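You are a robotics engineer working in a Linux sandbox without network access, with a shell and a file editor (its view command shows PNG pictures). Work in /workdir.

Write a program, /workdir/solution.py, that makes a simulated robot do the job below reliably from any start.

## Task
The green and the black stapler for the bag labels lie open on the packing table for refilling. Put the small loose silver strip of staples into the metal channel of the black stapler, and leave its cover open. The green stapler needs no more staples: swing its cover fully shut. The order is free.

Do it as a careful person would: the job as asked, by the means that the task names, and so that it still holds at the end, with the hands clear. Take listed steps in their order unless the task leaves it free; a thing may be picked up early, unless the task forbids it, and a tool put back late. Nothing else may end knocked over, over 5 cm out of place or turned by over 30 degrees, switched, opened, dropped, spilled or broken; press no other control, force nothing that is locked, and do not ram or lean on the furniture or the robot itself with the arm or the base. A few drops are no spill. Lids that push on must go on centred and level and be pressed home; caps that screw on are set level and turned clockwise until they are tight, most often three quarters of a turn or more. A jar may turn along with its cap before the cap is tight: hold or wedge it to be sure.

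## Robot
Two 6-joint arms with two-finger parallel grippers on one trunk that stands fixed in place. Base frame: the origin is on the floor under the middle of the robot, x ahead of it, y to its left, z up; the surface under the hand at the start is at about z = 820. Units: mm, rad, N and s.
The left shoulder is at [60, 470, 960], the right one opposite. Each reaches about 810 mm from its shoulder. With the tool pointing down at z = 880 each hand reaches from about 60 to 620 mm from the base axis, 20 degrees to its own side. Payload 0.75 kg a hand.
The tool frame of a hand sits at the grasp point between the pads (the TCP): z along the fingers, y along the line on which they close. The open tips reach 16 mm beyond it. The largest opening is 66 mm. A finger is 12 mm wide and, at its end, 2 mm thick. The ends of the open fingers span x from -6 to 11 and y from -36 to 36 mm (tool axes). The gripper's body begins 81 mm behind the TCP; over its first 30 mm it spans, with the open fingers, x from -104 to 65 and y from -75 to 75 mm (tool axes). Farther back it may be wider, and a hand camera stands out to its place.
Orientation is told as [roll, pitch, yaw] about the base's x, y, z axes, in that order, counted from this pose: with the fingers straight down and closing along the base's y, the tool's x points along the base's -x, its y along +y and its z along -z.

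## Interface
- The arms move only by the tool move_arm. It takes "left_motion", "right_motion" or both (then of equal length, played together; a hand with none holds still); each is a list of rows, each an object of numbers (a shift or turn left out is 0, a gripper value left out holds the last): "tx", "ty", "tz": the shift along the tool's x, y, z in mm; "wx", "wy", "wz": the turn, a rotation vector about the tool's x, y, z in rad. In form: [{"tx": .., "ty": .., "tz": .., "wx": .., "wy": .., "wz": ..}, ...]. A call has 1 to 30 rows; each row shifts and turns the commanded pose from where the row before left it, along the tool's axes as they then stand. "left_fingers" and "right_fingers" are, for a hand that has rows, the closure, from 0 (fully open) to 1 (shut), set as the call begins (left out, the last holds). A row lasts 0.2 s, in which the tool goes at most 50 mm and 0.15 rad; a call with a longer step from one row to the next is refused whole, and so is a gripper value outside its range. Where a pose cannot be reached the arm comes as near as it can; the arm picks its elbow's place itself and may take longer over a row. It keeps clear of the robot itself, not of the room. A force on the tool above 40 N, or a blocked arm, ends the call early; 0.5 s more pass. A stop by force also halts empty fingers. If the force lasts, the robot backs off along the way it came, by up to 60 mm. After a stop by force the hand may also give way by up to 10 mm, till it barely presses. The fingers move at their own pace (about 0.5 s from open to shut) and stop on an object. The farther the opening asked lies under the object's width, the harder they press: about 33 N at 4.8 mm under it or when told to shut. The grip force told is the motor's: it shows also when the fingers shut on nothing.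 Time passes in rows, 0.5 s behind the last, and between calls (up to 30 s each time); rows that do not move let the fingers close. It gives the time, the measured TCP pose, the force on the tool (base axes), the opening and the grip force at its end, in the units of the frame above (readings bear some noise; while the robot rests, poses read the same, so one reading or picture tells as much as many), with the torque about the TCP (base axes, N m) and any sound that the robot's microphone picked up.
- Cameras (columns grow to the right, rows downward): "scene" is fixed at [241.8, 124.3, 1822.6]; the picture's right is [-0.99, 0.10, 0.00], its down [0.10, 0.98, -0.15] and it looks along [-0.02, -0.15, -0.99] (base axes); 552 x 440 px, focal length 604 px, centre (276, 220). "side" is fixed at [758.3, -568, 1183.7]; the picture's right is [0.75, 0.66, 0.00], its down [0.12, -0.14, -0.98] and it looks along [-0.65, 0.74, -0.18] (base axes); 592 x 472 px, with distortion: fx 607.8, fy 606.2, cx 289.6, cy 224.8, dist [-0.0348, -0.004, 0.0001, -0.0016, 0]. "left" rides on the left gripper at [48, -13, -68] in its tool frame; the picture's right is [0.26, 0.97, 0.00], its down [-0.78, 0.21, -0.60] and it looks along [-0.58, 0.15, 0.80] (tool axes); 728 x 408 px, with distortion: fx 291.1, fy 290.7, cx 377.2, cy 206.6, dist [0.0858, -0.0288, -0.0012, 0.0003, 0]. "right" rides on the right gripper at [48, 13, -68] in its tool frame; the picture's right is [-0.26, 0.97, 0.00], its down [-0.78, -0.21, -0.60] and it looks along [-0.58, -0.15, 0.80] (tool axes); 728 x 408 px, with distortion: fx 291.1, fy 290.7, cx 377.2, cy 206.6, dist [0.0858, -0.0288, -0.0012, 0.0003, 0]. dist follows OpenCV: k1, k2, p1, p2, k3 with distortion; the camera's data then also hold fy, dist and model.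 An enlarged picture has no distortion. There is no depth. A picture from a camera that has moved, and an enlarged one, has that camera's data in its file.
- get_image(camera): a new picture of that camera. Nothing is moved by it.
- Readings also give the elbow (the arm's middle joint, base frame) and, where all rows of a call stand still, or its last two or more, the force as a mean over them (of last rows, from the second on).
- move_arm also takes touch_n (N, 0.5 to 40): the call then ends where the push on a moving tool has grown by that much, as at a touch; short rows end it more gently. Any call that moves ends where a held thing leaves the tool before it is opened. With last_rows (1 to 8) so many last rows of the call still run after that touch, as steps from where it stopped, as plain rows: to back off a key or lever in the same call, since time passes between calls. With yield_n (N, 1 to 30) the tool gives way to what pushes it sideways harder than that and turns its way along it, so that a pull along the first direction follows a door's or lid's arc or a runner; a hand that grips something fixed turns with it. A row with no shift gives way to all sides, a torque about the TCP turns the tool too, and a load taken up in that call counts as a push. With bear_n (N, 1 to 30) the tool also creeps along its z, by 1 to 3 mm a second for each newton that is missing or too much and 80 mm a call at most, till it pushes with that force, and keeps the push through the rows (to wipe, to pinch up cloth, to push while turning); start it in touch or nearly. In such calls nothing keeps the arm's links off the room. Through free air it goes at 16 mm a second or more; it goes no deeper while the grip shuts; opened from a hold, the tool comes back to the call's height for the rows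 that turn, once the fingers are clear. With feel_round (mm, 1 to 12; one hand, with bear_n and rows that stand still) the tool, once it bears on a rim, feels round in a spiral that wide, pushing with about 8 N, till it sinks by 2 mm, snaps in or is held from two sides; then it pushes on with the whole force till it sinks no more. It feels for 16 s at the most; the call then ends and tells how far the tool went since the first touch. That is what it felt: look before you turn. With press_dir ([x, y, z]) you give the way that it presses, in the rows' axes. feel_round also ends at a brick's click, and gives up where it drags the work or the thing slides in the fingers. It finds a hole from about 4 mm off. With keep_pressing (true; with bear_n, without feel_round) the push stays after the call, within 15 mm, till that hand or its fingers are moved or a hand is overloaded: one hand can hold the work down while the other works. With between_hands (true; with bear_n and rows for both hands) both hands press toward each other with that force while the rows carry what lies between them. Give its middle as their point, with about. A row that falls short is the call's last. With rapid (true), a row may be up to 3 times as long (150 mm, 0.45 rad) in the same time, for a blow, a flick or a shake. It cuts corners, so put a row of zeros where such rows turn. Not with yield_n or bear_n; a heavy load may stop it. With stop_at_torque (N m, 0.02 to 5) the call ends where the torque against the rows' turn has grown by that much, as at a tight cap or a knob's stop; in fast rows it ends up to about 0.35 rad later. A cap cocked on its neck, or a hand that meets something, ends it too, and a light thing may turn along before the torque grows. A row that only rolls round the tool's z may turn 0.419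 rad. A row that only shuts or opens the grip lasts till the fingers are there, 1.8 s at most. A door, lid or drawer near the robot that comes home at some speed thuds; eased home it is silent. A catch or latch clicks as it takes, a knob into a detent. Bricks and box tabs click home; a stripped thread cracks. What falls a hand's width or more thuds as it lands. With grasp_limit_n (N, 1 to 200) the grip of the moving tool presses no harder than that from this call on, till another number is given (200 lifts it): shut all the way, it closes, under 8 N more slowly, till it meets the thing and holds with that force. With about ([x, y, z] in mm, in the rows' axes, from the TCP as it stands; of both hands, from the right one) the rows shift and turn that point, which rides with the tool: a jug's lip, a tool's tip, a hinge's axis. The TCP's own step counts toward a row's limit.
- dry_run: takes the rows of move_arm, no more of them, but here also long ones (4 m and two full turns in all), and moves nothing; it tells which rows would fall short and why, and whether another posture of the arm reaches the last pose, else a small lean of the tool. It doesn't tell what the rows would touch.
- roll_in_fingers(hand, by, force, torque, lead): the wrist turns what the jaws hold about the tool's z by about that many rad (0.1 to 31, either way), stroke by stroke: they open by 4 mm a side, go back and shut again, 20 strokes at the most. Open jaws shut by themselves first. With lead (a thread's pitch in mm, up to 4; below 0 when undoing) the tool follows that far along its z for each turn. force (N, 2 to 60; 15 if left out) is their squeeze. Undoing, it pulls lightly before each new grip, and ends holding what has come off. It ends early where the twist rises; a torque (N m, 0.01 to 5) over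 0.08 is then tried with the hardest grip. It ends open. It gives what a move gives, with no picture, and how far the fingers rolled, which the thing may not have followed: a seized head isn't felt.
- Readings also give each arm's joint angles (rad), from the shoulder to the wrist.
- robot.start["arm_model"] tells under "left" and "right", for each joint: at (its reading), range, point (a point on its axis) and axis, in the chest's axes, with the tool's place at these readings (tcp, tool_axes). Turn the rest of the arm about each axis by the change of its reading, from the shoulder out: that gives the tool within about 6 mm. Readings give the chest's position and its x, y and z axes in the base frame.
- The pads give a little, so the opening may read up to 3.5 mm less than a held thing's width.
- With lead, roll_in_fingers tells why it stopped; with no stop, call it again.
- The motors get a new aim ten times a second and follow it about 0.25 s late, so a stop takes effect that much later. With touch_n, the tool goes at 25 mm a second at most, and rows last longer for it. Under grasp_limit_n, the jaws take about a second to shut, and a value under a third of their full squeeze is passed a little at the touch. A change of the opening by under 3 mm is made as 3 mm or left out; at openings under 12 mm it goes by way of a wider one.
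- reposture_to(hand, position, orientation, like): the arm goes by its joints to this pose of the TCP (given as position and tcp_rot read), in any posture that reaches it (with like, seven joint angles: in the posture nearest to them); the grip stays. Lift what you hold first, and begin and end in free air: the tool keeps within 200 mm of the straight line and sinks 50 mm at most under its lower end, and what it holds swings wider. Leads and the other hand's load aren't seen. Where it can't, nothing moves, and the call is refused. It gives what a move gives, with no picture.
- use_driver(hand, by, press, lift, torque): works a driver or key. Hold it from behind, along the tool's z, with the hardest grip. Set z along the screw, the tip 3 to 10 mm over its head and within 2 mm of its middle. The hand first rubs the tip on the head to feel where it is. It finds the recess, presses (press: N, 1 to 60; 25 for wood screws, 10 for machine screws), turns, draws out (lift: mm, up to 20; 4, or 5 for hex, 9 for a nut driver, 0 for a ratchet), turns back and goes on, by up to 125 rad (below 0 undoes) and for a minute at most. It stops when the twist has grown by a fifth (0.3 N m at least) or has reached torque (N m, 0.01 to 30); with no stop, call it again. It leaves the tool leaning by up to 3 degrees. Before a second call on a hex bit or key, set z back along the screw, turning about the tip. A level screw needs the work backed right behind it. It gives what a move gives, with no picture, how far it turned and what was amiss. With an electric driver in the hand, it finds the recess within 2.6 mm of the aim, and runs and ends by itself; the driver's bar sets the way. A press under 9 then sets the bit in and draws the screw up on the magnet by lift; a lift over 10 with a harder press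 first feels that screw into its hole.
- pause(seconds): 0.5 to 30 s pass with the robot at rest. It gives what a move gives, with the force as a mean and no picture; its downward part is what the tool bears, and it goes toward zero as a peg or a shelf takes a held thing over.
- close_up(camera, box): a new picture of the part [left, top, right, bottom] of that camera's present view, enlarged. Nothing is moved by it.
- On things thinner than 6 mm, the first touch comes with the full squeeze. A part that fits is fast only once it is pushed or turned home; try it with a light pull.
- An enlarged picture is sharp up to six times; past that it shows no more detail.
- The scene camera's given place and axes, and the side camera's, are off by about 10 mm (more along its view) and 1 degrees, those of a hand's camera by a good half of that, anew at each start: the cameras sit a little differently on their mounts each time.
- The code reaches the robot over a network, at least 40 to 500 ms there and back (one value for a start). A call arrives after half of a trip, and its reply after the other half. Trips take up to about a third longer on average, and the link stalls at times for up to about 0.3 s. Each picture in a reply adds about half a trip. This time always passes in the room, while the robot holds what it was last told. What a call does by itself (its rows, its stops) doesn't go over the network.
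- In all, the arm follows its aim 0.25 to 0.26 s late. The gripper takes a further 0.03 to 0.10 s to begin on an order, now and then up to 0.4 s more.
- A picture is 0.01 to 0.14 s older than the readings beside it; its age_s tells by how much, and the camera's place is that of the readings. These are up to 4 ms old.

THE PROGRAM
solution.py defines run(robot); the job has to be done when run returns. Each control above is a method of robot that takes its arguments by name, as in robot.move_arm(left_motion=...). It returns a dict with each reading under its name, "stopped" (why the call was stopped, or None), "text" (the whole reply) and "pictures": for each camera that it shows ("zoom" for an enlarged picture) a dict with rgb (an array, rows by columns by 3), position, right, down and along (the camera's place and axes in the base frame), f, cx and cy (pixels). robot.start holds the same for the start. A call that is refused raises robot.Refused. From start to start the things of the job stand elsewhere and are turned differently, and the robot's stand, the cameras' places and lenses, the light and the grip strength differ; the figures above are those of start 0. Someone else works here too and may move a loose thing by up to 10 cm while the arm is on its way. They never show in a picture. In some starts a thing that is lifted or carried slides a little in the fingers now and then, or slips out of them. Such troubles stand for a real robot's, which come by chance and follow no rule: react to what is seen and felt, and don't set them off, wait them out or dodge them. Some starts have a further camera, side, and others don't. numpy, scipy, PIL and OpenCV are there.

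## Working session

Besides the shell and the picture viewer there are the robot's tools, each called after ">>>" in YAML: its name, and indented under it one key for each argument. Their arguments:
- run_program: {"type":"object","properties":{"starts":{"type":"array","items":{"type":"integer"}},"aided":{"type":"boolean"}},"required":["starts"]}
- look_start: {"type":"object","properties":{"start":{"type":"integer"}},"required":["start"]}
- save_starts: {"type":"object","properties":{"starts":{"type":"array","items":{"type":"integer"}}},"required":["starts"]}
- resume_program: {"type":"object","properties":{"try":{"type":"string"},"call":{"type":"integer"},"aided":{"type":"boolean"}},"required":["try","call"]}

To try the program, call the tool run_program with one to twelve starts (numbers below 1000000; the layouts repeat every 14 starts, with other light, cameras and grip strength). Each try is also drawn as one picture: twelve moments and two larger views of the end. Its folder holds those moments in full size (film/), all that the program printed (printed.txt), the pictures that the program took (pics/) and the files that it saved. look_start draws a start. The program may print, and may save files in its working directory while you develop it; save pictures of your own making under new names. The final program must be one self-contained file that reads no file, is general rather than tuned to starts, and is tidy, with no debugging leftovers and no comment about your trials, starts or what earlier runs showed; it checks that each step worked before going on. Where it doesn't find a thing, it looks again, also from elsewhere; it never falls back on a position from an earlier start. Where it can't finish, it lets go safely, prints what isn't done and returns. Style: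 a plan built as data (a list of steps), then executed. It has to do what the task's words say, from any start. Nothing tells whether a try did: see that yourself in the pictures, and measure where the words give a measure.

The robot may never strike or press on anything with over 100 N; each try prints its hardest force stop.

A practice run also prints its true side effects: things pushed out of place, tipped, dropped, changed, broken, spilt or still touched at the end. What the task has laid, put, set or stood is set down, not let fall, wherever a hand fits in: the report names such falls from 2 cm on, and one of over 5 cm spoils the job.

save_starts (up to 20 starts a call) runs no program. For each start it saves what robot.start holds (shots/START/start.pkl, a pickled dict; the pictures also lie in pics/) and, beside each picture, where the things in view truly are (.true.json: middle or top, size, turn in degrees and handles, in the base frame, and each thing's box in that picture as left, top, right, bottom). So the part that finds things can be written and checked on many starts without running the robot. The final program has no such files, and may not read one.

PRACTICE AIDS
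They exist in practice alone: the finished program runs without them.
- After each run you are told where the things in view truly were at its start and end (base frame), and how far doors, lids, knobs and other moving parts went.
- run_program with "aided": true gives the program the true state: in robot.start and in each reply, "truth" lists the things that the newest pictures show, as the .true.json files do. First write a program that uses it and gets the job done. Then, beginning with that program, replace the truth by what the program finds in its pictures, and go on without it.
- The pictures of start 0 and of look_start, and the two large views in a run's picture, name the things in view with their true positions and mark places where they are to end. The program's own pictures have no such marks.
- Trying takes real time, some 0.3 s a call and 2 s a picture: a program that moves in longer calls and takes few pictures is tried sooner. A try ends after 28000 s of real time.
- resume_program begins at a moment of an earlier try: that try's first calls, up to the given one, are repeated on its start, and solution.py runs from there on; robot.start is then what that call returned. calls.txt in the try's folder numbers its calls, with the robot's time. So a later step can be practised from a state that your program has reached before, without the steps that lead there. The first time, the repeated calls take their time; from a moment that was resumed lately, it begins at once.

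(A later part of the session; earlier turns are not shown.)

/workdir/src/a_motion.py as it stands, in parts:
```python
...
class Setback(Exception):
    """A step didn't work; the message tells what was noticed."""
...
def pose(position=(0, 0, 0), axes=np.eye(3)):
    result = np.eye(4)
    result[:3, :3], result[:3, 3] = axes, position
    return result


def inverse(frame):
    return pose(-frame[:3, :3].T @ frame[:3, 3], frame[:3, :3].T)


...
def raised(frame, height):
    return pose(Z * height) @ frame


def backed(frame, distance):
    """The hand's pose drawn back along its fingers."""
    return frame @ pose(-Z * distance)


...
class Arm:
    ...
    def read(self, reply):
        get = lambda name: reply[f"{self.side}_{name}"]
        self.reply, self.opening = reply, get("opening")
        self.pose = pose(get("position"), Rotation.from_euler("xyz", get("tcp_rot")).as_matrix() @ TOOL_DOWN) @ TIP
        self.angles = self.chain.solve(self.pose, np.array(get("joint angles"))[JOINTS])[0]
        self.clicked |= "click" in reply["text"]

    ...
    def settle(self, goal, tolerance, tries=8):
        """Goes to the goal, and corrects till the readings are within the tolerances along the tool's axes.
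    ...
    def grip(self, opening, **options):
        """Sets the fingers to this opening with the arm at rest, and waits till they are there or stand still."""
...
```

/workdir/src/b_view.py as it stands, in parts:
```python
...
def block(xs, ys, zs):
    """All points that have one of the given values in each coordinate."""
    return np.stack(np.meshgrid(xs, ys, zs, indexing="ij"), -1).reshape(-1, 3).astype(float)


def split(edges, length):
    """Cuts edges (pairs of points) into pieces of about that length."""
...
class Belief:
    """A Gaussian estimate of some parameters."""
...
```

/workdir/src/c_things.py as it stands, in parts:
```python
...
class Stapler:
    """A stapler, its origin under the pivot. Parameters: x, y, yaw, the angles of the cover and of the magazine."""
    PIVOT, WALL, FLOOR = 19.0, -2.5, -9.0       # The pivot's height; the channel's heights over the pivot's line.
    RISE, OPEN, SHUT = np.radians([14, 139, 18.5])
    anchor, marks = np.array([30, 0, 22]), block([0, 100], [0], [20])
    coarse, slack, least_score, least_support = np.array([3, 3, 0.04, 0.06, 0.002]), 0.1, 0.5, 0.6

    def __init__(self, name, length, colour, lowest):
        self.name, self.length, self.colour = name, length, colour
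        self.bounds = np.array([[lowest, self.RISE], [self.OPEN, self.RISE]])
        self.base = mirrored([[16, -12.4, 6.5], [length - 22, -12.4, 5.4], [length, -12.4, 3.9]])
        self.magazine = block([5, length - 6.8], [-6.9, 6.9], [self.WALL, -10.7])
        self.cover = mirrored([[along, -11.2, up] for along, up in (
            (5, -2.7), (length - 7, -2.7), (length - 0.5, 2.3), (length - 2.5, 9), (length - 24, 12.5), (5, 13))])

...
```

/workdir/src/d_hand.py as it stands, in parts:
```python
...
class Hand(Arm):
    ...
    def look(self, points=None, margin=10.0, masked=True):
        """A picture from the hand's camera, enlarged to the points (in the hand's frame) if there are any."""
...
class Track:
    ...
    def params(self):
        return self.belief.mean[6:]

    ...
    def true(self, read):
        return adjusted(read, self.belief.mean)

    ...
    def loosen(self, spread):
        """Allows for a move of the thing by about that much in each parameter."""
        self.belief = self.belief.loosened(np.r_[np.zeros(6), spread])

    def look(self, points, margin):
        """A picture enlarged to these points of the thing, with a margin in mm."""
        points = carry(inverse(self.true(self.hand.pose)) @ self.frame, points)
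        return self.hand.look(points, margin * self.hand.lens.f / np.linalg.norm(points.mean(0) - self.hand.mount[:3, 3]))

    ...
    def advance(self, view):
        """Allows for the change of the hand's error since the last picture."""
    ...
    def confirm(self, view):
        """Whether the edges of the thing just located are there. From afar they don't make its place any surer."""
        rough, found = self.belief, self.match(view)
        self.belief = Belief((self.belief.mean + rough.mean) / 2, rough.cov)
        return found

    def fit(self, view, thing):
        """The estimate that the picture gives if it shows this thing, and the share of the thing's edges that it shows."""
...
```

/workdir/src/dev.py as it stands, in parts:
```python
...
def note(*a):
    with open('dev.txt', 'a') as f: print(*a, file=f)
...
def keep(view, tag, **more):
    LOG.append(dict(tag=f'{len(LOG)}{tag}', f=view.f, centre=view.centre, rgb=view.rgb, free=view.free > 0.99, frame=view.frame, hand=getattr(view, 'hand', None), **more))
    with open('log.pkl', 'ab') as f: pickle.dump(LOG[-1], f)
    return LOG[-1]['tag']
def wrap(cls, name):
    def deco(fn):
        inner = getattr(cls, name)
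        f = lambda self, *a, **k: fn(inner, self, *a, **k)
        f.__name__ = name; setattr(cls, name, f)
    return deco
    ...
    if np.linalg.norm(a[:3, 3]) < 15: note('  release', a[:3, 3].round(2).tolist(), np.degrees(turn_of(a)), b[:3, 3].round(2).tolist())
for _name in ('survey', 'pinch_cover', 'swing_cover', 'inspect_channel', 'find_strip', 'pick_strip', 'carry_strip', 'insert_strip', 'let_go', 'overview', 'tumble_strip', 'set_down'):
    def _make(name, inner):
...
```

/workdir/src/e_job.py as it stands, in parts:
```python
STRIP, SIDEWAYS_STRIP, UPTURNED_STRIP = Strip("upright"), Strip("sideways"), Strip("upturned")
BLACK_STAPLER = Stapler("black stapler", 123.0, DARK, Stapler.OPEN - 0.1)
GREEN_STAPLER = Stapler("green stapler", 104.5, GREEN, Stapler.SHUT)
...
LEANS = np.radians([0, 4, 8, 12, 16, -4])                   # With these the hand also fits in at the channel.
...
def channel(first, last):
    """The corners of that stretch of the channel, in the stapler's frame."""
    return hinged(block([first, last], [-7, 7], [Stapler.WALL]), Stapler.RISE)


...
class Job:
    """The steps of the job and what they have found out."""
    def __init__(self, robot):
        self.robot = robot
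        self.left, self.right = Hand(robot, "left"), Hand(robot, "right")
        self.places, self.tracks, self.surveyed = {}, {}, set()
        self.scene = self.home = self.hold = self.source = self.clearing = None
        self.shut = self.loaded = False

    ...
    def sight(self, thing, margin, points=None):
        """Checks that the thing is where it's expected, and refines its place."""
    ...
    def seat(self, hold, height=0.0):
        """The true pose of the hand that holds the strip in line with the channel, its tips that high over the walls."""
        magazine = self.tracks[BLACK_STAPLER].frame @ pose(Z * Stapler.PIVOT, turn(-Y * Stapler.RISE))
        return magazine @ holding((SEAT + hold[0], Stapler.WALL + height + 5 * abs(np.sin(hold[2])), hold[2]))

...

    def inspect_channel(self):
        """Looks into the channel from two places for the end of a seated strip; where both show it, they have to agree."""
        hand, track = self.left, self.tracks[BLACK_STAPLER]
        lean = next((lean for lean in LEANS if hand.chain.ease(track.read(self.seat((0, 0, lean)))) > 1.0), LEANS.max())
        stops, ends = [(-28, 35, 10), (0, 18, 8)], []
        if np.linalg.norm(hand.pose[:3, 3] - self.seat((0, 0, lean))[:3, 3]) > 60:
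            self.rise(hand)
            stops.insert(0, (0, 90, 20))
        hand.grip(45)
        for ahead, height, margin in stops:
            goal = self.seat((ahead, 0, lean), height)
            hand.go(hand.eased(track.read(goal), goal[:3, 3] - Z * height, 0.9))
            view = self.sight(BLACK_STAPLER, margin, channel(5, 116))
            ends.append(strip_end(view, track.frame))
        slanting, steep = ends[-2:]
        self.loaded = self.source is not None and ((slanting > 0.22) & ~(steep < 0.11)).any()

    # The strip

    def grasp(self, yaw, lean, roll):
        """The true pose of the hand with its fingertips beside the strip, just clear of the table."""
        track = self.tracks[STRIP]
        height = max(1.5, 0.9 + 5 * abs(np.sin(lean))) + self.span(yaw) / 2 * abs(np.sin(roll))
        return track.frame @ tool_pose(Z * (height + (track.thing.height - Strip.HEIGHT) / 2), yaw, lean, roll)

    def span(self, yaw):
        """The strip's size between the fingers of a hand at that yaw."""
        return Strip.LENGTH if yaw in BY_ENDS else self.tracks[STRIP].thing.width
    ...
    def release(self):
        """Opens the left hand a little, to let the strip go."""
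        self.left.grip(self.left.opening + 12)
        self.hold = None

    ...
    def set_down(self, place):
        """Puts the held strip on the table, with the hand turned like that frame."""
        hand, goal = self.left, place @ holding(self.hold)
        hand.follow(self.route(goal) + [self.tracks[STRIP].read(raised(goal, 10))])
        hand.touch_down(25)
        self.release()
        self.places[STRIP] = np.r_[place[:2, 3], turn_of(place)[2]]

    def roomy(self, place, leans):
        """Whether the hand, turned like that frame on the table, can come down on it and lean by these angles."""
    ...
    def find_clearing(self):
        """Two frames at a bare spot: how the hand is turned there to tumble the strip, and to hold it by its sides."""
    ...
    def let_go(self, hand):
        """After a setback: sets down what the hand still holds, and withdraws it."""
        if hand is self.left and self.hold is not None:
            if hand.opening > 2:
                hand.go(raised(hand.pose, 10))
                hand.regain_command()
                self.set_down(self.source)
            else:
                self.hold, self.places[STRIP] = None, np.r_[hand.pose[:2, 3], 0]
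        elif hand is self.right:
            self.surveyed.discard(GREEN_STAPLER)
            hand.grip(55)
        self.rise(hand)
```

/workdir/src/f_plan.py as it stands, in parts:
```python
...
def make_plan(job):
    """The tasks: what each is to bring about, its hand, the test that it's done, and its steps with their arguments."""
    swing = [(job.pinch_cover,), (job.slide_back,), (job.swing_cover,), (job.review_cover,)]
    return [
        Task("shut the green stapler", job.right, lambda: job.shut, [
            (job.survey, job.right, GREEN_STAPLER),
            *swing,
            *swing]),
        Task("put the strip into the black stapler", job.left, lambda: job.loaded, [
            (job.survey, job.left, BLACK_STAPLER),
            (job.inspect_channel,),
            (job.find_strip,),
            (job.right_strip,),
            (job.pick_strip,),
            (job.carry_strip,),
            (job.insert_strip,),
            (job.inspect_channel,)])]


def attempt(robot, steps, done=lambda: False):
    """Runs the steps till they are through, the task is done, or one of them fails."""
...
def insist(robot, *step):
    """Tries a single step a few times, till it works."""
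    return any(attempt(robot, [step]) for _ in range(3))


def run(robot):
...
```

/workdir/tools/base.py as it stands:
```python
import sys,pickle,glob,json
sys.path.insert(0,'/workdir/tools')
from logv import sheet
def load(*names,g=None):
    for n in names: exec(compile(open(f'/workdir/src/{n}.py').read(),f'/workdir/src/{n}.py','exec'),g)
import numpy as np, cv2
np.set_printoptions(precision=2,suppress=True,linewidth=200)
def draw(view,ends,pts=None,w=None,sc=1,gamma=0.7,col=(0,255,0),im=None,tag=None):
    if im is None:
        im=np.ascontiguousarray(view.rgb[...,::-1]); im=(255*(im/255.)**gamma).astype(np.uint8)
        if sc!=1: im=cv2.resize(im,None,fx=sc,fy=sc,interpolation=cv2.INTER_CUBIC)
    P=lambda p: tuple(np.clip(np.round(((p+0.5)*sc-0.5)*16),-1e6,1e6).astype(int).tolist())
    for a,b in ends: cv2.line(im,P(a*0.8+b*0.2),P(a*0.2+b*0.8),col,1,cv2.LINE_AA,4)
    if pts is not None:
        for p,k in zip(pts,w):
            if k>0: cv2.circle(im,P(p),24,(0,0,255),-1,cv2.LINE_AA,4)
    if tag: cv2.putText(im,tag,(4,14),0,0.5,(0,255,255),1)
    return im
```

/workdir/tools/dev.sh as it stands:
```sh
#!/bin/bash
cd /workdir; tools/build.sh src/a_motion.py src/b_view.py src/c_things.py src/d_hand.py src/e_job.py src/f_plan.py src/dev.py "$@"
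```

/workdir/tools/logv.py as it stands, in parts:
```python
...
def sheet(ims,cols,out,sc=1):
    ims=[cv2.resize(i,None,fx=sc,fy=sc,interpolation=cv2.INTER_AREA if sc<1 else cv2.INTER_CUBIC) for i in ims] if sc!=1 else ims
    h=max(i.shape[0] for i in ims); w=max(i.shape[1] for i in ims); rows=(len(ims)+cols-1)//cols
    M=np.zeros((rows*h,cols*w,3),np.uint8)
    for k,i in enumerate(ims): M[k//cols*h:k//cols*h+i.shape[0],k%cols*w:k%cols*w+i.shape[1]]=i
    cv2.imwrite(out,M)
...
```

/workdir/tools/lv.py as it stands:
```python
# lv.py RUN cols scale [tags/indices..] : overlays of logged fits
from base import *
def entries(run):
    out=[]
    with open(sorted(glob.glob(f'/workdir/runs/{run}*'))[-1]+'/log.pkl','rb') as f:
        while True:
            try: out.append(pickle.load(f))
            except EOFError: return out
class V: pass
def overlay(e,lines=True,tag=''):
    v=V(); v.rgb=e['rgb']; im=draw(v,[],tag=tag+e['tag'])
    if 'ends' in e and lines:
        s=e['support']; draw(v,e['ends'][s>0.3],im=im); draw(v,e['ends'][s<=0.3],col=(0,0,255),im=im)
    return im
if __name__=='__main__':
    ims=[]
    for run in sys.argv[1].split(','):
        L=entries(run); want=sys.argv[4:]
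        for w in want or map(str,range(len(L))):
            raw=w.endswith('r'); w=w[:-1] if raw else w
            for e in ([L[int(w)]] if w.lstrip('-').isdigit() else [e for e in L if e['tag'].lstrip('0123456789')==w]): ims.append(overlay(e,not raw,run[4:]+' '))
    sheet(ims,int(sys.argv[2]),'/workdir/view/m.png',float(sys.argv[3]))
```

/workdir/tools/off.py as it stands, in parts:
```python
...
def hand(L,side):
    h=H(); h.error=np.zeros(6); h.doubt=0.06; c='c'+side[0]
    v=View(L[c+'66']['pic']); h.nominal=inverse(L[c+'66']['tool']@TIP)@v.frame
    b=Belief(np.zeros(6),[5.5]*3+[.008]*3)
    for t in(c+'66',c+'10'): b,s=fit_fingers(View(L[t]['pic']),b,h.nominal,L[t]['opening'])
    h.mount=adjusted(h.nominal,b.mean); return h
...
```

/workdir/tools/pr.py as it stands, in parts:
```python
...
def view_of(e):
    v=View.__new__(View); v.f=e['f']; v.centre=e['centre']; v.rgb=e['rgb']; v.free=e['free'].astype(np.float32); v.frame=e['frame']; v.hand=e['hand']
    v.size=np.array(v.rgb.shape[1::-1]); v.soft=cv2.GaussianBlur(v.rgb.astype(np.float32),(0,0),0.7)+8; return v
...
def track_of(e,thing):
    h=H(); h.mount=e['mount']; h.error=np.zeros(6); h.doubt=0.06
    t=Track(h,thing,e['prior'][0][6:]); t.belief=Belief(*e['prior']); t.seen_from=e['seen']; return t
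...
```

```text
truly, at the start (base frame, mm): staple strip middle [335.0, 316.0, 822.0], turned -80.0 degrees; black stapler staple channel top [382.0, 28.0, 848.0], turned -45.0 degrees; green stapler cover middle [300.0, -120.0, 865.0], turned to 125.0 degrees (shut 4.0, open 125.0); black stapler cover middle [295.0, 115.0, 872.0], turned to 125.0 degrees (shut 4.0, open 125.0); green stapler magazine middle [365.0, -185.0, 843.0], turned to 14.0 degrees (shut 14.0, open 0.0); black stapler magazine middle [372.0, 38.0, 845.0], turned to 14.0 degrees (shut 14.0, open 0.0); green stapler middle [362.0, -182.0, 835.0], turned -45.0 degrees; black stapler middle [369.0, 41.0, 835.0], turned -45.0 degrees; paper label middle [482.0, 48.0, 820.0], its own corners [[470.0, 16.0, 820.0], [500.0, 19.0, 820.0], [494.0, 80.0, 820.0], [464.0, 77.0, 820.0]], 100% lying open; sweet bun middle [514.0, 131.0, 839.0]; sweet bun middle [513.0, 188.0, 838.0]; sweet bun middle [571.0, 129.0, 839.0]; open film bag middle [571.0, 158.0, 835.0]; labelled bun bag middle [588.0, -322.0, 856.0], turned -120.0 degrees; sweet bun middle [571.0, 187.0, 839.0]; paper label middle [493.0, 305.0, 821.0], its own corners [[492.0, 339.0, 821.0], [465.0, 325.0, 821.0], [494.0, 271.0, 820.0], [521.0, 285.0, 820.0]], 100% lying open
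truly, at the end (base frame, mm): staple strip middle [378.0, 32.0, 849.0], turned -45.0 degrees; black stapler staple channel top [382.0, 28.0, 848.0], turned -45.0 degrees; green stapler cover middle [363.0, -178.0, 863.0], turned to 4.5 degrees (shut 4.0, open 125.0); paper label middle [486.0, 368.0, 820.0], its own corners [[452.0, 365.0, 820.0], [467.0, 340.0, 820.0], [520.0, 371.0, 820.0], [505.0, 396.0, 820.0]], 100% lying open; sweet bun middle [560.0, 542.0, 839.0]; sweet bun middle [553.0, 600.0, 839.0]; paper label middle [490.0, 350.0, 820.0], its own corners [[457.0, 342.0, 820.0], [476.0, 319.0, 820.0], [523.0, 358.0, 820.0], [504.0, 381.0, 821.0]], 100% lying open; paper label middle [482.0, 322.0, 820.0], its own corners [[475.0, 356.0, 821.0], [451.0, 337.0, 820.0], [489.0, 288.0, 820.0], [513.0, 307.0, 820.0]], 100% lying open; paper label middle [498.0, 326.0, 821.0], its own corners [[502.0, 292.0, 821.0], [527.0, 308.0, 821.0], [494.0, 360.0, 821.0], [469.0, 344.0, 821.0]], 100% lying open; paper label middle [518.0, 332.0, 820.0], its own corners [[518.0, 298.0, 820.0], [545.0, 311.0, 820.0], [518.0, 366.0, 821.0], [491.0, 353.0, 821.0]], 100% lying open; paper label middle [493.0, 305.0, 821.0], its own corners [[492.0, 339.0, 821.0], [465.0, 325.0, 821.0], [494.0, 271.0, 820.0], [521.0, 285.0, 820.0]], 100% lying open; sweet bun middle [616.0, 547.0, 839.0]; open film bag middle [614.0, 577.0, 835.0]; paper label middle [508.0, 296.0, 821.0], its own corners [[475.0, 285.0, 821.0], [496.0, 264.0, 820.0], [541.0, 307.0, 820.0], [520.0, 328.0, 821.0]], 100% lying open; sweet bun middle [609.0, 605.0, 838.0]; foil wrapper middle [418.0, -514.0, 708.0], its own corners [[369.0, -487.0, 700.0], [379.0, -553.0, 700.0], [467.0, -535.0, 701.0], [459.0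, -477.0, 700.0]], 90% lying open
truly, parts that move: green stapler cover turns from 4 (shut) to 125 (open) degrees: 125 at the start, 4.5 to 125 on the way, 4.5 at the end; black stapler cover turns from 4 (shut) to 125 (open) degrees: 125 at the start, 125 to 125 on the way, 125 at the end; green stapler magazine turns from 14 (shut) to 0 (open) degrees: 14 at the start, 14 to 14 on the way, 14 at the end; black stapler magazine turns from 14 (shut) to 0 (open) degrees: 14 at the start, 14 to 14 on the way, 14 at the end
Done: shut the green stapler
Done: put the strip into the black stapler

start 77: the program ran to its end; ended at 255 s after 164 calls; force stops 0; side effects: none; picture: runs/034_start77/film.png
truly, at the start (base frame, mm): staple strip middle [438.0, 27.0, 822.0], turned 31.0 degrees; black stapler staple channel top [432.0, -72.0, 848.0], turned -45.0 degrees; green stapler cover middle [350.0, -220.0, 865.0], turned to 125.0 degrees (shut 4.0, open 125.0); green stapler magazine middle [415.0, -285.0, 843.0], turned to 14.0 degrees (shut 14.0, open 0.0); green stapler middle [412.0, -282.0, 835.0], turned -45.0 degrees; black stapler magazine middle [422.0, -62.0, 845.0], turned to 14.0 degrees (shut 14.0, open 0.0); sweet bun middle [547.0, 619.0, 839.0]; black stapler middle [419.0, -59.0, 835.0], turned -45.0 degrees; black stapler cover middle [345.0, 15.0, 872.0], turned to 125.0 degrees (shut 4.0, open 125.0); sweet bun middle [603.0, 500.0, 839.0]; sweet bun middle [610.0, 442.0, 839.0]; labelled bun bag middle [638.0, -422.0, 856.0], turned -120.0 degrees
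truly, at the end (base frame, mm): staple strip middle [425.0, -69.0, 848.0], turned -46.0 degrees; black stapler staple channel top [431.0, -74.0, 848.0], turned -46.0 degrees; green stapler cover middle [408.0, -279.0, 863.0], turned to 4.5 degrees (shut 4.0, open 125.0); sweet bun middle [547.0, 619.0, 839.0]; green stapler magazine middle [412.0, -283.0, 843.0], turned to 14.0 degrees (shut 14.0, open 0.0); green stapler middle [409.0, -280.0, 835.0], turned -45.0 degrees; sweet bun middle [547.0, 676.0, 839.0]; sweet bun middle [603.0, 500.0, 839.0]; sweet bun middle [610.0, 442.0, 839.0]; open film bag middle [577.0, 677.0, 835.0]; sweet bun middle [604.0, 620.0, 839.0]; sweet bun middle [604.0, 677.0, 839.0]; labelled bun bag middle [638.0, -422.0, 856.0], turned -120.0 degrees
truly, parts that move: green stapler cover turns from 4 (shut) to 125 (open) degrees: 125 at the start, 4.3 to 125 on the way, 4.5 at the end; green stapler magazine turns from 14 (shut) to 0 (open) degrees: 14 at the start, 13.9 to 14 on the way, 14 at the end; black stapler magazine turns from 14 (shut) to 0 (open) degrees: 14 at the start, 13.2 to 14 on the way, 14 at the end; black stapler cover turns from 4 (shut) to 125 (open) degrees: 125 at the start, 125 to 125 on the way, 125 at the end
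pick_strip: the strip of staples isn't where it was
Done: shut the green stapler
Done: put the strip into the black stapler

start 78: the program ran to its end; ended at 270 s after 166 calls; force stops 0; side effects: none; picture: runs/034_start78/film.png
truly, at the start (base frame, mm): staple strip middle [314.0, 198.0, 822.0], turned 78.0 degrees; black stapler staple channel top [432.0, -72.0, 848.0], turned -45.0 degrees; green stapler cover middle [350.0, -220.0, 865.0], turned to 125.0 degrees (shut 4.0, open 125.0); green stapler magazine middle [415.0, -285.0, 843.0], turned to 14.0 degrees (shut 14.0, open 0.0); green stapler middle [412.0, -282.0, 835.0], turned -45.0 degrees; sweet bun middle [603.0, 500.0, 839.0]; sweet bun middle [547.0, 619.0, 839.0]; sweet bun middle [610.0, 442.0, 839.0]; labelled bun bag middle [638.0, -422.0, 856.0], turned -120.0 degrees; sweet bun middle [547.0, 676.0, 839.0]; sweet bun middle [604.0, 620.0, 839.0]; sweet bun middle [659.0, 505.0, 838.0]; paper label middle [536.0, 268.0, 820.0], its own corners [[502.0, 265.0, 820.0], [517.0, 239.0, 820.0], [570.0, 270.0, 820.0], [555.0, 296.0, 820.0]], 100% lying open; open film bag middle [664.0, 477.0, 835.0]; sweet bun middle [666.0, 447.0, 839.0]; open film bag middle [577.0, 677.0, 835.0]
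truly, at the end (base frame, mm): staple strip middle [427.0, -68.0, 849.0], turned 136.0 degrees; black stapler staple channel top [432.0, -72.0, 848.0], turned -45.0 degrees; green stapler cover middle [422.0, -279.0, 863.0], turned to 4.5 degrees (shut 4.0, open 125.0); sweet bun middle [547.0, 619.0, 839.0]; green stapler magazine middle [426.0, -283.0, 843.0], turned to 14.0 degrees (shut 14.0, open 0.0); sweet bun middle [547.0, 676.0, 839.0]; green stapler middle [423.0, -280.0, 835.0], turned -47.0 degrees; sweet bun middle [603.0, 500.0, 839.0]; open film bag middle [577.0, 677.0, 835.0]; sweet bun middle [604.0, 620.0, 839.0]; sweet bun middle [610.0, 442.0, 839.0]; label drawer middle [462.0, 560.0, 725.0], slid to 0.0 (shut 0.0, open 300.0); sweet bun middle [604.0, 677.0, 839.0]; labelled bun bag middle [638.0, -422.0, 856.0], turned -120.0 degrees
truly, parts that move: green stapler cover turns from 4 (shut) to 125 (open) degrees: 125 at the start, 4.5 to 125 on the way, 4.5 at the end; green stapler magazine turns from 14 (shut) to 0 (open) degrees: 14 at the start, 14 to 14 on the way, 14 at the end; label drawer slides from 0 (shut) to 300 (open) mm: 0 at the start, 0 to 0 on the way, 0 at the end; black stapler magazine turns from 14 (shut) to 0 (open) degrees: 14 at the start, 14 to 14 on the way, 14 at the end; black stapler cover turns from 4 (shut) to 125 (open) degrees: 125 at the start, 125 to 125 on the way, 125 at the end; staple drawer slides from 0 (shut) to 300 (open) mm: 0 at the start, 0 to 0 on the way, 0 at the end
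carry_strip: the left arm was stopped in row 23 (left hand): the held thing left the tool
Done: shut the green stapler
Done: put the strip into the black stapler
```

```bash
cd /workdir && ls runs/034_start73; sed -n '/> pick_strip/,/> carry/p' runs/034_start73/dev.txt | cut -c1-190 | head -24; echo ---75; sed -n '/> carry_strip/,$p' runs/034_start75/dev.txt | cut -c1-170; for s in 67 74; do echo ---$s; grep -B4 -A1 "g FAIL\|spot g 0.[0-4]" runs/034_start$s/dev.txt | cut -c1-170; done
```

```text
calls.txt
dev.txt
film
film.png
log.pkl
pics
printed.txt
solution.py
> pick_strip 131.0 95.0
  way [0. 8. 0.]
  29s ok 1.00 z3.2 tip=[-8.7  1.  53.3] d=[ 0.  -0.1 -0.1] e=-3.7 [-0.5 -0.9 -1.9] p=[449.  44.] [-36.9]
  30s ok 1.00 z3.4 tip=[-4.1  0.2 24.9] d=[-0.1  0.1  0.9] e=-2.8 [-0.3 -0.8 -1.9] p=[449.  44.] [-37.]
  31s ok 1.00 z3.6 tip=[-0.9  0.5  9.5] d=[-0.1 -0.2  0.4] e=-2.4 [-0.1 -0.7 -1.9] p=[449.  44.] [-37.]
  32s ok 1.00 z3.8 tip=[ 1.1 -0.3  2.6] d=[-0.   0.  -0.1] e=-2.4 [-0.1 -0.7 -1.9] p=[449.  44.] [-37.]
    STOP t=147.6 p=[451.1  40.2 831.3] F=2 op=0.6 elbow=1.00 lag=[0 0 0 0 0 0] stopped in row 1 (left hand): the held thing left the tool; the commanded pose is now the measured one stops so
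SETBACK pick_strip the left arm was stopped in row 1 (left hand): the held thing left the tool
> let_go 147.6 95.0
> survey 151.4 95.0
> inspect_channel 151.4 95.0
  33b ok 0.90 z2.5 tip=[ 49.5   1.  122.5] d=[ 0.9 -0.2 -0.4] e=-4.0 [ 0.6 -0.6 -1.7] p=[380.  36.] [-44.6 137.1  14. ]
  end 0.02 at 75.8 from 47
  34b ok 1.00 z1.6 tip=[31.9  0.2 57.3] d=[-1.1  0.3  1.5] e=-2.5 [ 0.4 -0.1 -1.8] p=[380.  36.] [-44.6 137.1  14. ]
  end 0.06 at 28.2 from 28
  35b ok 0.96 z1.8 tip=[67.6 -1.8 52.5] d=[ 0.4 -0.3 -0.8] e=-3.2 [ 0.4 -0.1 -1.6] p=[380.  36.] [-44.4 137.1  14. ]
  end 0.03 at 46.2 from 34
> find_strip 160.1 95.0
  spot s 0.99 [447.  46.] 
  36s ok 1.00 z1.0 tip=[ 45.8  16.7 169.3] d=[-3.  -4.9 -6.1] e=-9.3 [ 0.2  0.4 -1.6] p=[443.  47.] [-216.3]
  spot s 0.99 [447.  45.] 
  way_up s [np.float64(1.0), np.float64(0.52)]
  37s ok 1.00 z3.6 tip=[-10.1  -0.9  57.4] d=[-2.7 -0.5  2.8] e=-3.5 [-0.5 -0.7 -1.6] p=[449.  44.] [-395.6]
> pick_strip 171.3 95.0
---75
> carry_strip 144.0 93.5
  33b ok 0.96 z1.7 tip=[70.2 -2.  42.5] d=[ 0.1 -0.3 -0.1] e=0.6 [ 1.3  0.4 -0.1] p=[325.  91.] [-46.  148.7  14.5]
> insert_strip 150.6 93.5
  34b ok 0.99 z2.3 tip=[70.6  0.8 38.2] d=[ 0.1 -0.1  0.1] e=0.7 [ 1.3  0.4 -0.1] p=[324.  91.] [-45.9 148.6  14.5]
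  35b ok 1.00 z2.2 tip=[69.9  0.8 34.5] d=[ 0.3  0.2 -0.2] e=0.5 [ 1.2  0.5 -0.1] p=[324.  91.] [-45.9 148.6  14.6]
   36last [0.6 1.5 0.1] 8.2
  release [0.35, -0.2, -1.36] [-0.1  0.3  0.2] [0.14, -0.03, -1.43]
> inspect_channel 163.0 93.5
  37b ok 0.98 z1.6 tip=[32.4  7.4 61.2] d=[-2.8  7.1  0.8] e=1.3 [1.3 0.3 0.6] p=[322.  86.] [-44.8 148.6  14.6]
  end 0.65 at 56.0 from 28
  38b ok 0.98 z1.8 tip=[69.   0.4 51.2] d=[ 0.3 -0.2 -0.5] e=0.8 [1.3 0.5 0.9] p=[322.  86.] [-44.7 148.5  14.6]
  end 0.58 at 56.0 from 40
---67
  likeness 0.81 13p
  likeness 0.83 14p
  likeness 0.81 15p
  spot g 0.88 [ 374. -191.] 
  16g FAIL 0.56 z1.0 tip=[ 56.3 -12.5 204.7] d=[0. 0. 0.] e=-3.0 [ 1.3 -1.5  2.1] p=[ 374. -191.] [-46.3  39.1  14. ]
> let_go 2.7 76.8
> survey 2.7 78.6
  spot g 0.93 [ 456. -255.] 
  17g FAIL 0.42 z1.0 tip=[ 89.9  10.8 207.7] d=[0. 0. 0.] e=0.3 [2.2 1.3 3. ] p=[ 456. -255.] [-214.4   18.5   14. ]
> overview 2.7 81.4
---74
  likeness 0.68 8p
  likeness 0.68 9p
  spot g 0.93 [ 322. -131.] 
  10g ok 0.82 z1.0 tip=[ 63.8  -1.7 196.9] d=[-5.5 -1.4 -0.1] e=-4.9 [-1.1  0.7  0.6] p=[ 323. -138.] [-44.6  78.8  14.1]
  11g FAIL 0.58 z3.2 tip=[ 66.5  -1.3 197. ] d=[0. 0. 0.] e=-4.9 [-1.1  0.7  0.6] p=[ 322. -134.] [-46.8  78.6  14. ]
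> let_go 4.6 60.5
```

```bash
cd /workdir && tail -22 runs/034_start75/calls.txt | cut -c1-200; cd tools; python3 lv.py 034_start75,034_start73 3 0.62 32 35r 36 37 >/dev/null; python3 - <<'E'
from lv import *
a=entries('034_start75'); b=entries('034_start73'); c=entries('034_start67'); d=entries('034_start74')
sheet([overlay(a[35],False),overlay(a[36],False),overlay(a[37]),overlay(b[32]),overlay(c[16]),overlay(d[11])],3,'/workdir/view/m.png',0.75)
E
```

```text
97 142.5 s pause
98 144.0 s move_arm
99 144.2 s close_up
100 150.6 s move_arm
101 150.7 s close_up
102 152.7 s move_arm
103 154.2 s move_arm
104 154.4 s close_up
105 156.3 s move_arm
106 156.4 s close_up
107 158.4 s move_arm
108 159.8 s move_arm
109 160.0 s close_up
110 161.5 s move_arm
111 163.0 s move_arm
112 164.3 s move_arm
113 165.8 s move_arm
114 166.0 s close_up
115 168.0 s move_arm
116 168.2 s close_up
117 171.0 s move_arm
118 174.9 s move_arm
```

View /workdir/view/m.png

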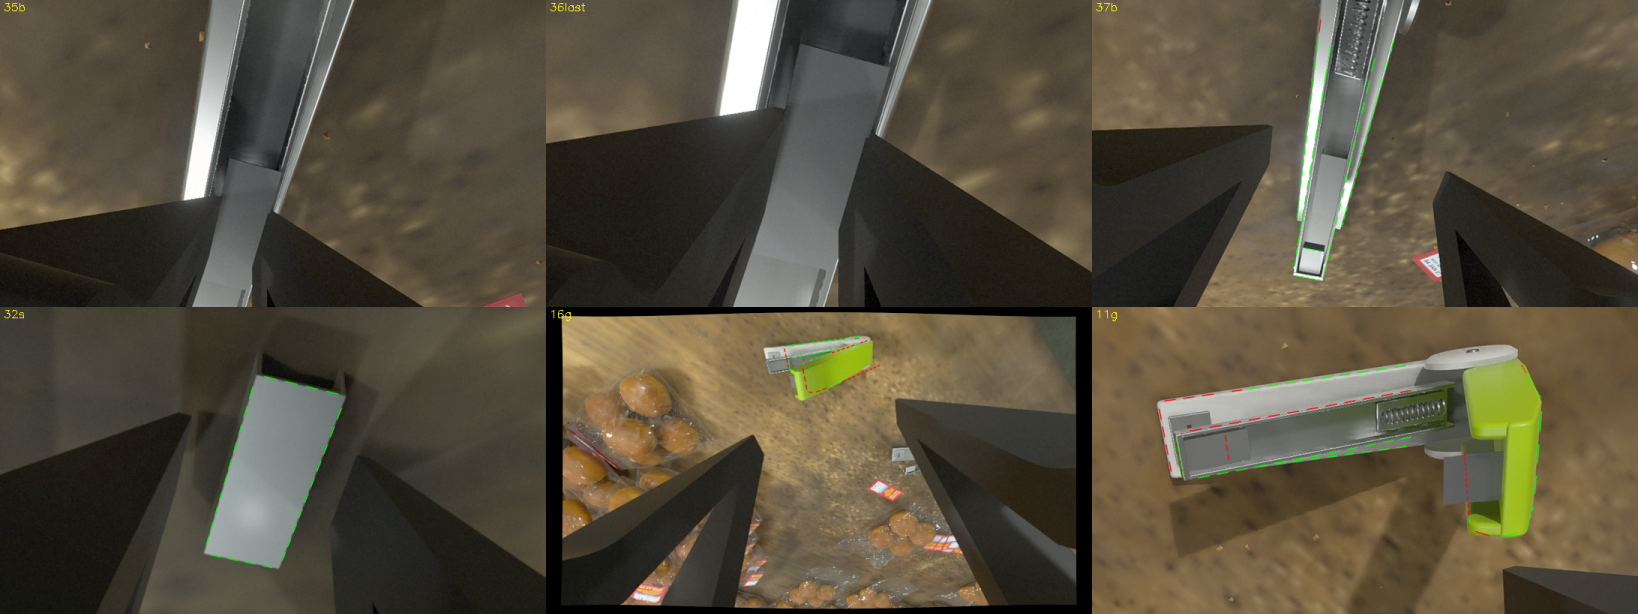

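```bash
cd /workdir && grep -n "STOP\|    !" runs/034_start73/dev.txt | cut -c1-420; grep -v "move_arm$\|close_up$\|get_image$\|pause$" runs/034_start73/calls.txt | head; sed -n 94,103p runs/034_start73/calls.txt; grep "b ok\|b FAIL\|spot b" runs/034_start75/dev.txt | head -5 | cut -c1-150; for d in runs/03[0134]*; do grep "b ok" $d/dev.txt | tail -1 | sed 's/.*\[//' | awk '{printf "%s/%s ", $2, $3}'; done; echo; sed -n '/> pick_strip 171/,/> carry/p' runs/034_start73/dev.txt | cut -c1-150
```

```text
32:    ! t=81.3 p=[ 431.5 -228.5  865.4] F=14 op=23.0 elbow=1.48 lag=[ -1  -5 -14   7   7   2]  heard: click
63:    STOP t=147.6 p=[451.1  40.2 831.3] F=2 op=0.6 elbow=1.00 lag=[0 0 0 0 0 0] stopped in row 1 (left hand): the held thing left the tool; the commanded pose is now the measured one stops so far: 1, the hardest at 40 N | stopped in row 1 (left hand): the held thing left the tool; the commanded pose is now the measured one
1 1.0 s reposture_to
3 5.6 s reposture_to
102 151.4 s reposture_to
94 141.2 s close_up
95 142.9 s move_arm
96 144.4 s move_arm
97 144.7 s close_up
98 145.8 s move_arm
99 146.6 s pause
100 147.6 s move_arm
101 150.4 s move_arm
102 151.4 s reposture_to
103 153.2 s move_arm
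  spot b 1.00 [340.  87.] 
  spot b 0.83 [316.  96.] 
  20b ok 0.81 z1.0 tip=[ 45.4  -4.9 196.7] d=[-3.1 -4.3  1. ] e=1.0 [ 1.9 -0.9  0.1] p=[322.  97.] [-47.5 144.9  14. ]
  21b ok 0.72 z2.3 tip=[-21.7  -8.3 195.3] d=[-5.4 -0.7 -2.5] e=-2.0 [ 0.8 -1.4  0.7] p=[323.  93.] [-48.3 148.9  14. ]
  22b ok 0.72 z2.1 tip=[ 56.8   2.1 201.3] d=[-2.9 -3.4 -0.8] e=-2.8 [ 0.1 -2.5  1.1] p=[325.  91.] [-46.5 149.   14. ]
138./14.4] 137.7/14.1] 137.9/14.2] 147.5/14.3] 135.2/14.1] 139.3/14.2] 140.8/13.9] 143./14.2] 144./14.4] 138.2/14. 137.2/14. 140.4/14.2] 138.1/14. 140.3/14.1] 137.3/14.2] 137.7/14. 138.2/14. 137.4/13.9] 137.7/14.1] 137.2/14. 137.7/14.2] 148.5/14.6] 137.8/14.1] 136.7/14.2] 138.5/14. 
> pick_strip 171.3 95.0
  way [0. 8. 0.]
  38s ok 1.00 z3.1 tip=[-7.  -1.5 52.4] d=[-0.1  0.2 -0. ] e=-3.5 [-0.5 -0.8 -1.7] p=[449.  44.] [-395.6]
  39s ok 1.00 z3.4 tip=[-2.4 -0.3 22.9] d=[ 0.2 -0.2  0.8] e=-2.6 [-0.3 -0.7 -1.6] p=[449.  44.] [-395.6]
  40s ok 1.00 z3.6 tip=[-0.5  0.3  8.7] d=[-0.1  0.   0.2] e=-2.4 [-0.1 -0.6 -1.7] p=[449.  44.] [-395.7]
  41s ok 1.00 z3.8 tip=[0.8 0.1 1.1] d=[-0.2 -0.2  0.1] e=-2.3 [-0.1 -0.7 -1.6] p=[449.  44.] [-395.6]
   42held [-0.   1.3  8. ] 8.4
> carry_strip 191.3 95.0
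```

```bash
cd /workdir/tools && cat > replay_b.py <<'E'
from pr import *
import sys
from multiprocessing import Pool
def go(run):
    L=[e for e in entries(run) if e['tag'].lstrip('0123456789')=='b'][:9]
    out=[]
    for tight in (0,1):
        t=track_of(L[0],BLACK_STAPLER)
        if tight:
            m,c=t.belief.mean.copy(),t.belief.cov.copy(); m[9]=np.radians(138); c[9,:]=0; c[:,9]=0; c[9,9]=0.02**2; t.belief=Belief(m,c)
        sup=[]
        for k,e in enumerate(L):
            v=view_of(e); t.hand.mount=e['mount']
            s=t.fit(v,BLACK_STAPLER)[1] if k==0 else None
            if k==0: t.confirm(v)
            else:
                t.advance(v); b,s=t.fit(v,BLACK_STAPLER); t.belief=b
            sup.append(s)
        rel=inverse(t.frame)@t.true(v.hand)
        out.append(f"{np.round(sup[:4],2)} {np.mean(sup[4:]):.2f} tip {rel[:3,3].round(1)} {np.degrees(t.params[2:]).round(1)}")
    return run[-2:]+'  '+'  |  '.join(out)
if __name__=='__main__':
    runs=[d.split('/')[-1] for d in sorted(glob.glob('/workdir/runs/03[0134]*'))]
    with Pool(2) as p:
        for r in p.imap(go,runs): print(r)
E
OMP_NUM_THREADS=1 OPENBLAS_NUM_THREADS=1 timeout 550 python3 replay_b.py
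```

```text
46  [0.99 0.9  0.93 0.9 ] 0.95 tip [69.9 -0.2 34.4] [-44.8 138.   14.4]  |  [0.99 0.9  0.93 0.86] 0.95 tip [68.9 -0.1 34.2] [-44.7 137.9  14.3]
47  [0.99 0.98 0.97 0.98] 0.92 tip [72.6 -0.3 35.1] [-44.7 137.6  14. ]  |  [0.99 0.98 0.97 0.93] 0.93 tip [72.6 -0.3 35.1] [-44.7 137.8  14. ]
48  [0.99 1.   0.96 0.87] 0.95 tip [69.3  0.  49. ] [-44.7 137.9  14.2]  |  [0.99 1.   0.96 0.87] 0.95 tip [69.3  0.  49.2] [-44.8 137.9  14.3]
53  [0.8  0.63 0.71 0.9 ] 0.97 tip [66.5 -3.4 49.3] [-45.9 148.4  14.3]  |  [0.78 0.66 0.82 0.87] 0.93 tip [67.6 -3.4 49.5] [-45.7 139.1  14.3]
54  [0.94 0.9  0.93 0.93] 0.99 tip [71.4 -0.3 35.8] [-44.9 135.5  14. ]  |  [0.94 0.8  0.95 0.95] 0.96 tip [71.3 -0.3 35.8] [-43.9 137.8  14. ]
49  [0.92 0.9  0.92 0.89] 0.98 tip [70.1  0.3 36.4] [-44.9 139.   14.3]  |  [0.94 0.89 0.92 0.89] 0.99 tip [70.2  0.2 36.2] [-44.9 138.8  14.1]
50  [0.99 0.91 0.89 0.81] 0.97 tip [67.6 -0.6 35.5] [-46.3 140.1  14. ]  |  [0.99 0.89 0.9  0.8 ] 0.97 tip [67.7 -0.6 35.3] [-45.9 139.3  13.9]
55  [0.85 0.83 0.78 0.87] 0.98 tip [73.3  0.2 36.2] [-46.2 141.7  14.4]  |  [0.81 0.91 0.88 0.96] 0.97 tip [72.7  0.1 36. ] [-45.6 140.1  14.2]
56  [0.99 0.88 0.85 0.89] 0.99 tip [67.   0.5 33.3] [-47.  144.7  14.3]  |  [0.98 0.88 0.96 0.91] 0.98 tip [67.1  0.5 33.2] [-45.8 138.1  14.2]
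59  [0.85 0.99 0.87 0.96] 0.98 tip [70.5 -0.1 35. ] [-44.5 138.2  14. ]  |  [0.79 0.98 0.91 0.94] 0.96 tip [70.5 -0.1 34.8] [-44.6 138.5  13.9]
60  [0.99 1.   0.98 0.95] 0.98 tip [65.7  0.1 48.2] [-44.5 137.2  14. ]  |  [0.99 1.   0.98 0.98] 0.98 tip [65.7  0.1 48.1] [-44.5 137.5  14. ]
64  [0.93 0.88 0.84 0.9 ] 0.98 tip [61.  -0.8 33.8] [-45.8 140.7  14.2]  |  [0.94 0.89 0.86 0.88] 0.98 tip [60.8 -0.8 34.1] [-45.8 139.6  14.2]
66  [0.95 0.94 0.92 0.82] 0.96 tip [70.3 -0.6 35.5] [-44.6 138.   14. ]  |  [0.91 0.95 0.91 0.82] 0.97 tip [70.3 -0.6 35.5] [-44.7 138.2  14. ]
67  [0.89 0.86 0.82 0.96] 0.94 tip [71.5  0.2 35. ] [-45.2 138.5  14.1]  |  [0.96 0.97 0.94 0.97] 0.96 tip [71.3  0.2 35.1] [-44.1 138.9  14. ]
68  [0.9  0.98 0.94 0.81] 0.97 tip [67.4 -0.1 35. ] [-43.7 137.4  14.2]  |  [0.92 0.98 0.94 0.78] 0.97 tip [67.5 -0.1 34.9] [-43.7 137.5  14.1]
69  [0.97 0.98 0.93 0.92] 0.93 tip [70.4 -0.5 35. ] [-44.9 137.7  14. ]  |  [0.96 0.98 0.93 0.92] 0.94 tip [70.4 -0.5 35. ] [-44.9 137.8  14. ]
70  [0.93 0.91 0.98 0.91] 0.97 tip [71.7 -0.1 35. ] [-45.3 138.1  14.1]  |  [0.91 0.91 0.98 0.92] 0.97 tip [72.4 -0.1 35.1] [-45.3 138.2  14.1]
71  [0.87 0.97 0.95 0.91] 0.97 tip [67.4  0.3 33.9] [-44.7 137.6  13.9]  |  [0.93 0.97 0.95 0.91] 0.98 tip [67.4  0.3 33.9] [-44.8 137.6  13.9]
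72  [0.98 0.85 0.99 0.95] 0.97 tip [68.9  0.5 35.1] [-44.1 137.7  14.1]  |  [0.98 0.87 0.99 0.93] 0.97 tip [68.9  0.5 35.1] [-44.1 137.7  14.1]
73  [0.91 0.96 0.94 0.96] 0.97 tip [67.6 -1.8 52.5] [-44.4 137.1  14. ]  |  [0.87 0.96 0.94 0.91] 0.96 tip [67.6 -1.8 52.5] [-44.4 137.5  14. ]
74  [0.99 0.87 0.97 0.88] 0.96 tip [67.2 -0.1 34.2] [-44.5 137.8  14.2]  |  [1.   0.87 0.97 0.92] 0.93 tip [67.6 -0.1 34.1] [-44.5 137.8  14.1]
75  [0.81 0.73 0.72 0.95] 0.99 tip [69.9  0.8 34.5] [-46.3 148.5  14.6]  |  [0.8  0.84 0.92 0.89] 0.96 tip [72.8  0.9 34.2] [-46.  139.8  14.2]
76  [0.98 0.98 0.97 0.93] 0.98 tip [67.3 -0.5 34.1] [-44.6 137.6  14. ]  |  [0.98 0.99 0.97 0.96] 0.96 tip [67.3 -0.5 34.1] [-44.6 138.   14.1]
77  [0.97 0.94 0.92 0.86] 0.89 tip [65.5 -0.6 51.7] [-44.8 136.8  14.2]  |  [0.97 0.95 0.93 0.86] 0.89 tip [65.5 -0.6 51.7] [-44.8 137.3  14.2]
78  [0.93 0.99 0.93 0.76] 0.94 tip [66.7 -1.5 54.2] [-45.7 138.5  14. ]  |  [0.93 0.98 0.94 0.76] 0.94 tip [67.9 -1.4 54.1] [-45.6 138.2  14. ]
```

```bash
cd /workdir && python3 - <<'E'
p='src/c_things.py'; s=open(p).read()
s=s.replace('''    coarse, slack, least_score, least_support = np.array([3, 3, 0.04, 0.06, 0.002]), 0.1, 0.5, 0.6
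''','''    slack, least_score, least_support = 0.1, 0.5, 0.6
''')
s=s.replace('''        self.bounds = np.array([[lowest, self.RISE], [self.OPEN, self.RISE]])
''','''        self.bounds = np.array([[lowest, self.RISE], [self.OPEN, self.RISE]])
        self.coarse = np.array([3, 3, 0.04, min((self.OPEN - lowest) / 4, 0.06), 0.002])
''')
open(p,'w').write(s)
p='src/e_job.py'; s=open(p).read()
s=s.replace("DARK, Stapler.OPEN - 0.1)","DARK, Stapler.OPEN - 0.035)")
s=s.replace('''    def inspect_channel(self):''','''    def least_lean(self):
        """The least lean with which the left hand gets at the channel with its elbow well bent."""
        ease = lambda lean: self.left.chain.ease(self.tracks[BLACK_STAPLER].read(self.seat((0, 0, lean))))
        return next((lean for lean in LEANS if ease(lean) > 1.0), LEANS.max())

    def inspect_channel(self):''')
s=s.replace('''        hand, track = self.left, self.tracks[BLACK_STAPLER]
        lean = next((lean for lean in LEANS if hand.chain.ease(track.read(self.seat((0, 0, lean)))) > 1.0), LEANS.max())
''','''        hand, track, lean = self.left, self.tracks[BLACK_STAPLER], self.least_lean()
''')
s=s.replace('''    # The strip

''','''    def pinch_over_walls(self, hold):
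        """Shuts the fingers as low over the channel as they go without meeting its walls; whether they hold something."""
        hand, track = self.left, self.tracks[BLACK_STAPLER]
        hand.grip(36)
        hand.settle(track.read(self.seat(hold, 7)), [4, 1, 1.5])
        self.sight(BLACK_STAPLER, 6, channel(15, 116))
        for height in (0.0, 0.9, 1.8, 2.7):
            hand.settle(track.read(self.seat(hold, height)), [5, 1, 0.5])
            hand.grip(0, grasp_limit_n=15)
            if not 11 < hand.opening < 16:
                return hand.opening > 2
            hand.grip(36)
            track.loosen([1, 1, 0.01, 0, 0])
        return False

    def clear_channel(self):
        """If the strip left the fingers at the channel, feels for it where it may stick up, and takes it to the table."""
        hand, lean = self.left, self.least_lean()
        if self.lost_at is not None and np.linalg.norm(self.lost_at - self.seat((0, 0, lean))[:3, 3]) < 50:
            for ahead in (-8, -25, 11):
                if self.pinch_over_walls((ahead, 0, lean)):
                    place, crosswise = self.find_clearing()
                    self.hold, self.lost_at = np.array([0, 7, lean]), None
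                    self.source = place if hand.opening > 16 else crosswise
                    hand.go(backed(hand.pose, 14))
                    return self.set_down(self.source)
            self.lost_at = None

    # The strip

''')
s=s.replace("self.scene = self.home = self.hold = self.source = self.clearing = None","self.scene = self.home = self.hold = self.source = self.lost_at = self.clearing = None")
s=s.replace('''        self.release()
        track.loosen([2, 2, 0.02, 0, 0])
''','''        self.release()
        self.lost_at = hand.pose[:3, 3]
        track.loosen([2, 2, 0.02, 0, 0])
''')
s=s.replace('''                self.hold, self.places[STRIP] = None, np.r_[hand.pose[:2, 3], 0]
''','''                self.hold, self.lost_at, self.places[STRIP] = None, hand.pose[:3, 3], np.r_[hand.pose[:2, 3], 0]
''')
open(p,'w').write(s)
p='src/f_plan.py'; s=open(p).read()
s=s.replace('''            (job.inspect_channel,),
            (job.find_strip,),''','''            (job.inspect_channel,),
            (job.clear_channel,),
            (job.find_strip,),''')
open(p,'w').write(s)
p='src/dev.py'; s=open(p).read()
s=s.replace("for _name in ('survey',","""@wrap(Job, 'pinch_over_walls')
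def _(inner, self, hold):
    hand = self.left; grip = hand.grip
    def spy(o, **k):
        grip(o, **k)
        if o == 0: note('  pinch', hand.opening, (inverse(self.seat(hold)) @ self.tracks[BLACK_STAPLER].true(hand.pose))[:3, 3], keep(hand.look(block([-20, 20], [-12, 12], [0]), 12), 'pinch'))
    hand.grip = spy
    try: return inner(self, hold)
    finally: del hand.grip
for _name in ('clear_channel', 'survey',""")
open(p,'w').write(s)
open('src/t_drop.py','w').write('''

def misplace(job):
    """Practice only: lets the strip go off the channel's middle, to try the recovery."""
    hand, track = job.left, job.tracks[BLACK_STAPLER]
    rng = np.random.default_rng(int(abs(job.robot.start['left_position'][0] * 1000 + job.robot.start['left_contact_force'][0] * 10 + hand.reply['clock'] * 10)))
    offset = rng.choice([-1, 1]) * rng.uniform(1.5, 7.5)
    note('OFFSET', round(offset, 1))
    hand.settle(track.read(job.seat(job.hold, 10) @ pose(Y * offset)), [4, 0.6, 1.5])
    hand.grip(hand.opening + 12)
    hand.go(raised(hand.pose, 10))
    hand.grip(0)
    raise Setback('let go on purpose')

def run(robot):
    job = Job(robot)
    task = make_plan(job)[1]
    for _ in range(3):
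        attempt(robot, task.steps[:-2] + [(misplace, job)])
        insist(robot, job.let_go, task.hand)
        if job.lost_at is not None and np.linalg.norm(job.lost_at - job.seat((0, 0, 0))[:3, 3]) < 50: break
    for _ in range(2):
        if not attempt(robot, task.steps, task.done):
            insist(robot, job.let_go, task.hand)
        if task.done():
            break
    print(task.done())
''')
E
tools/dev.sh src/t_drop.py
```

```text
(no output)
```

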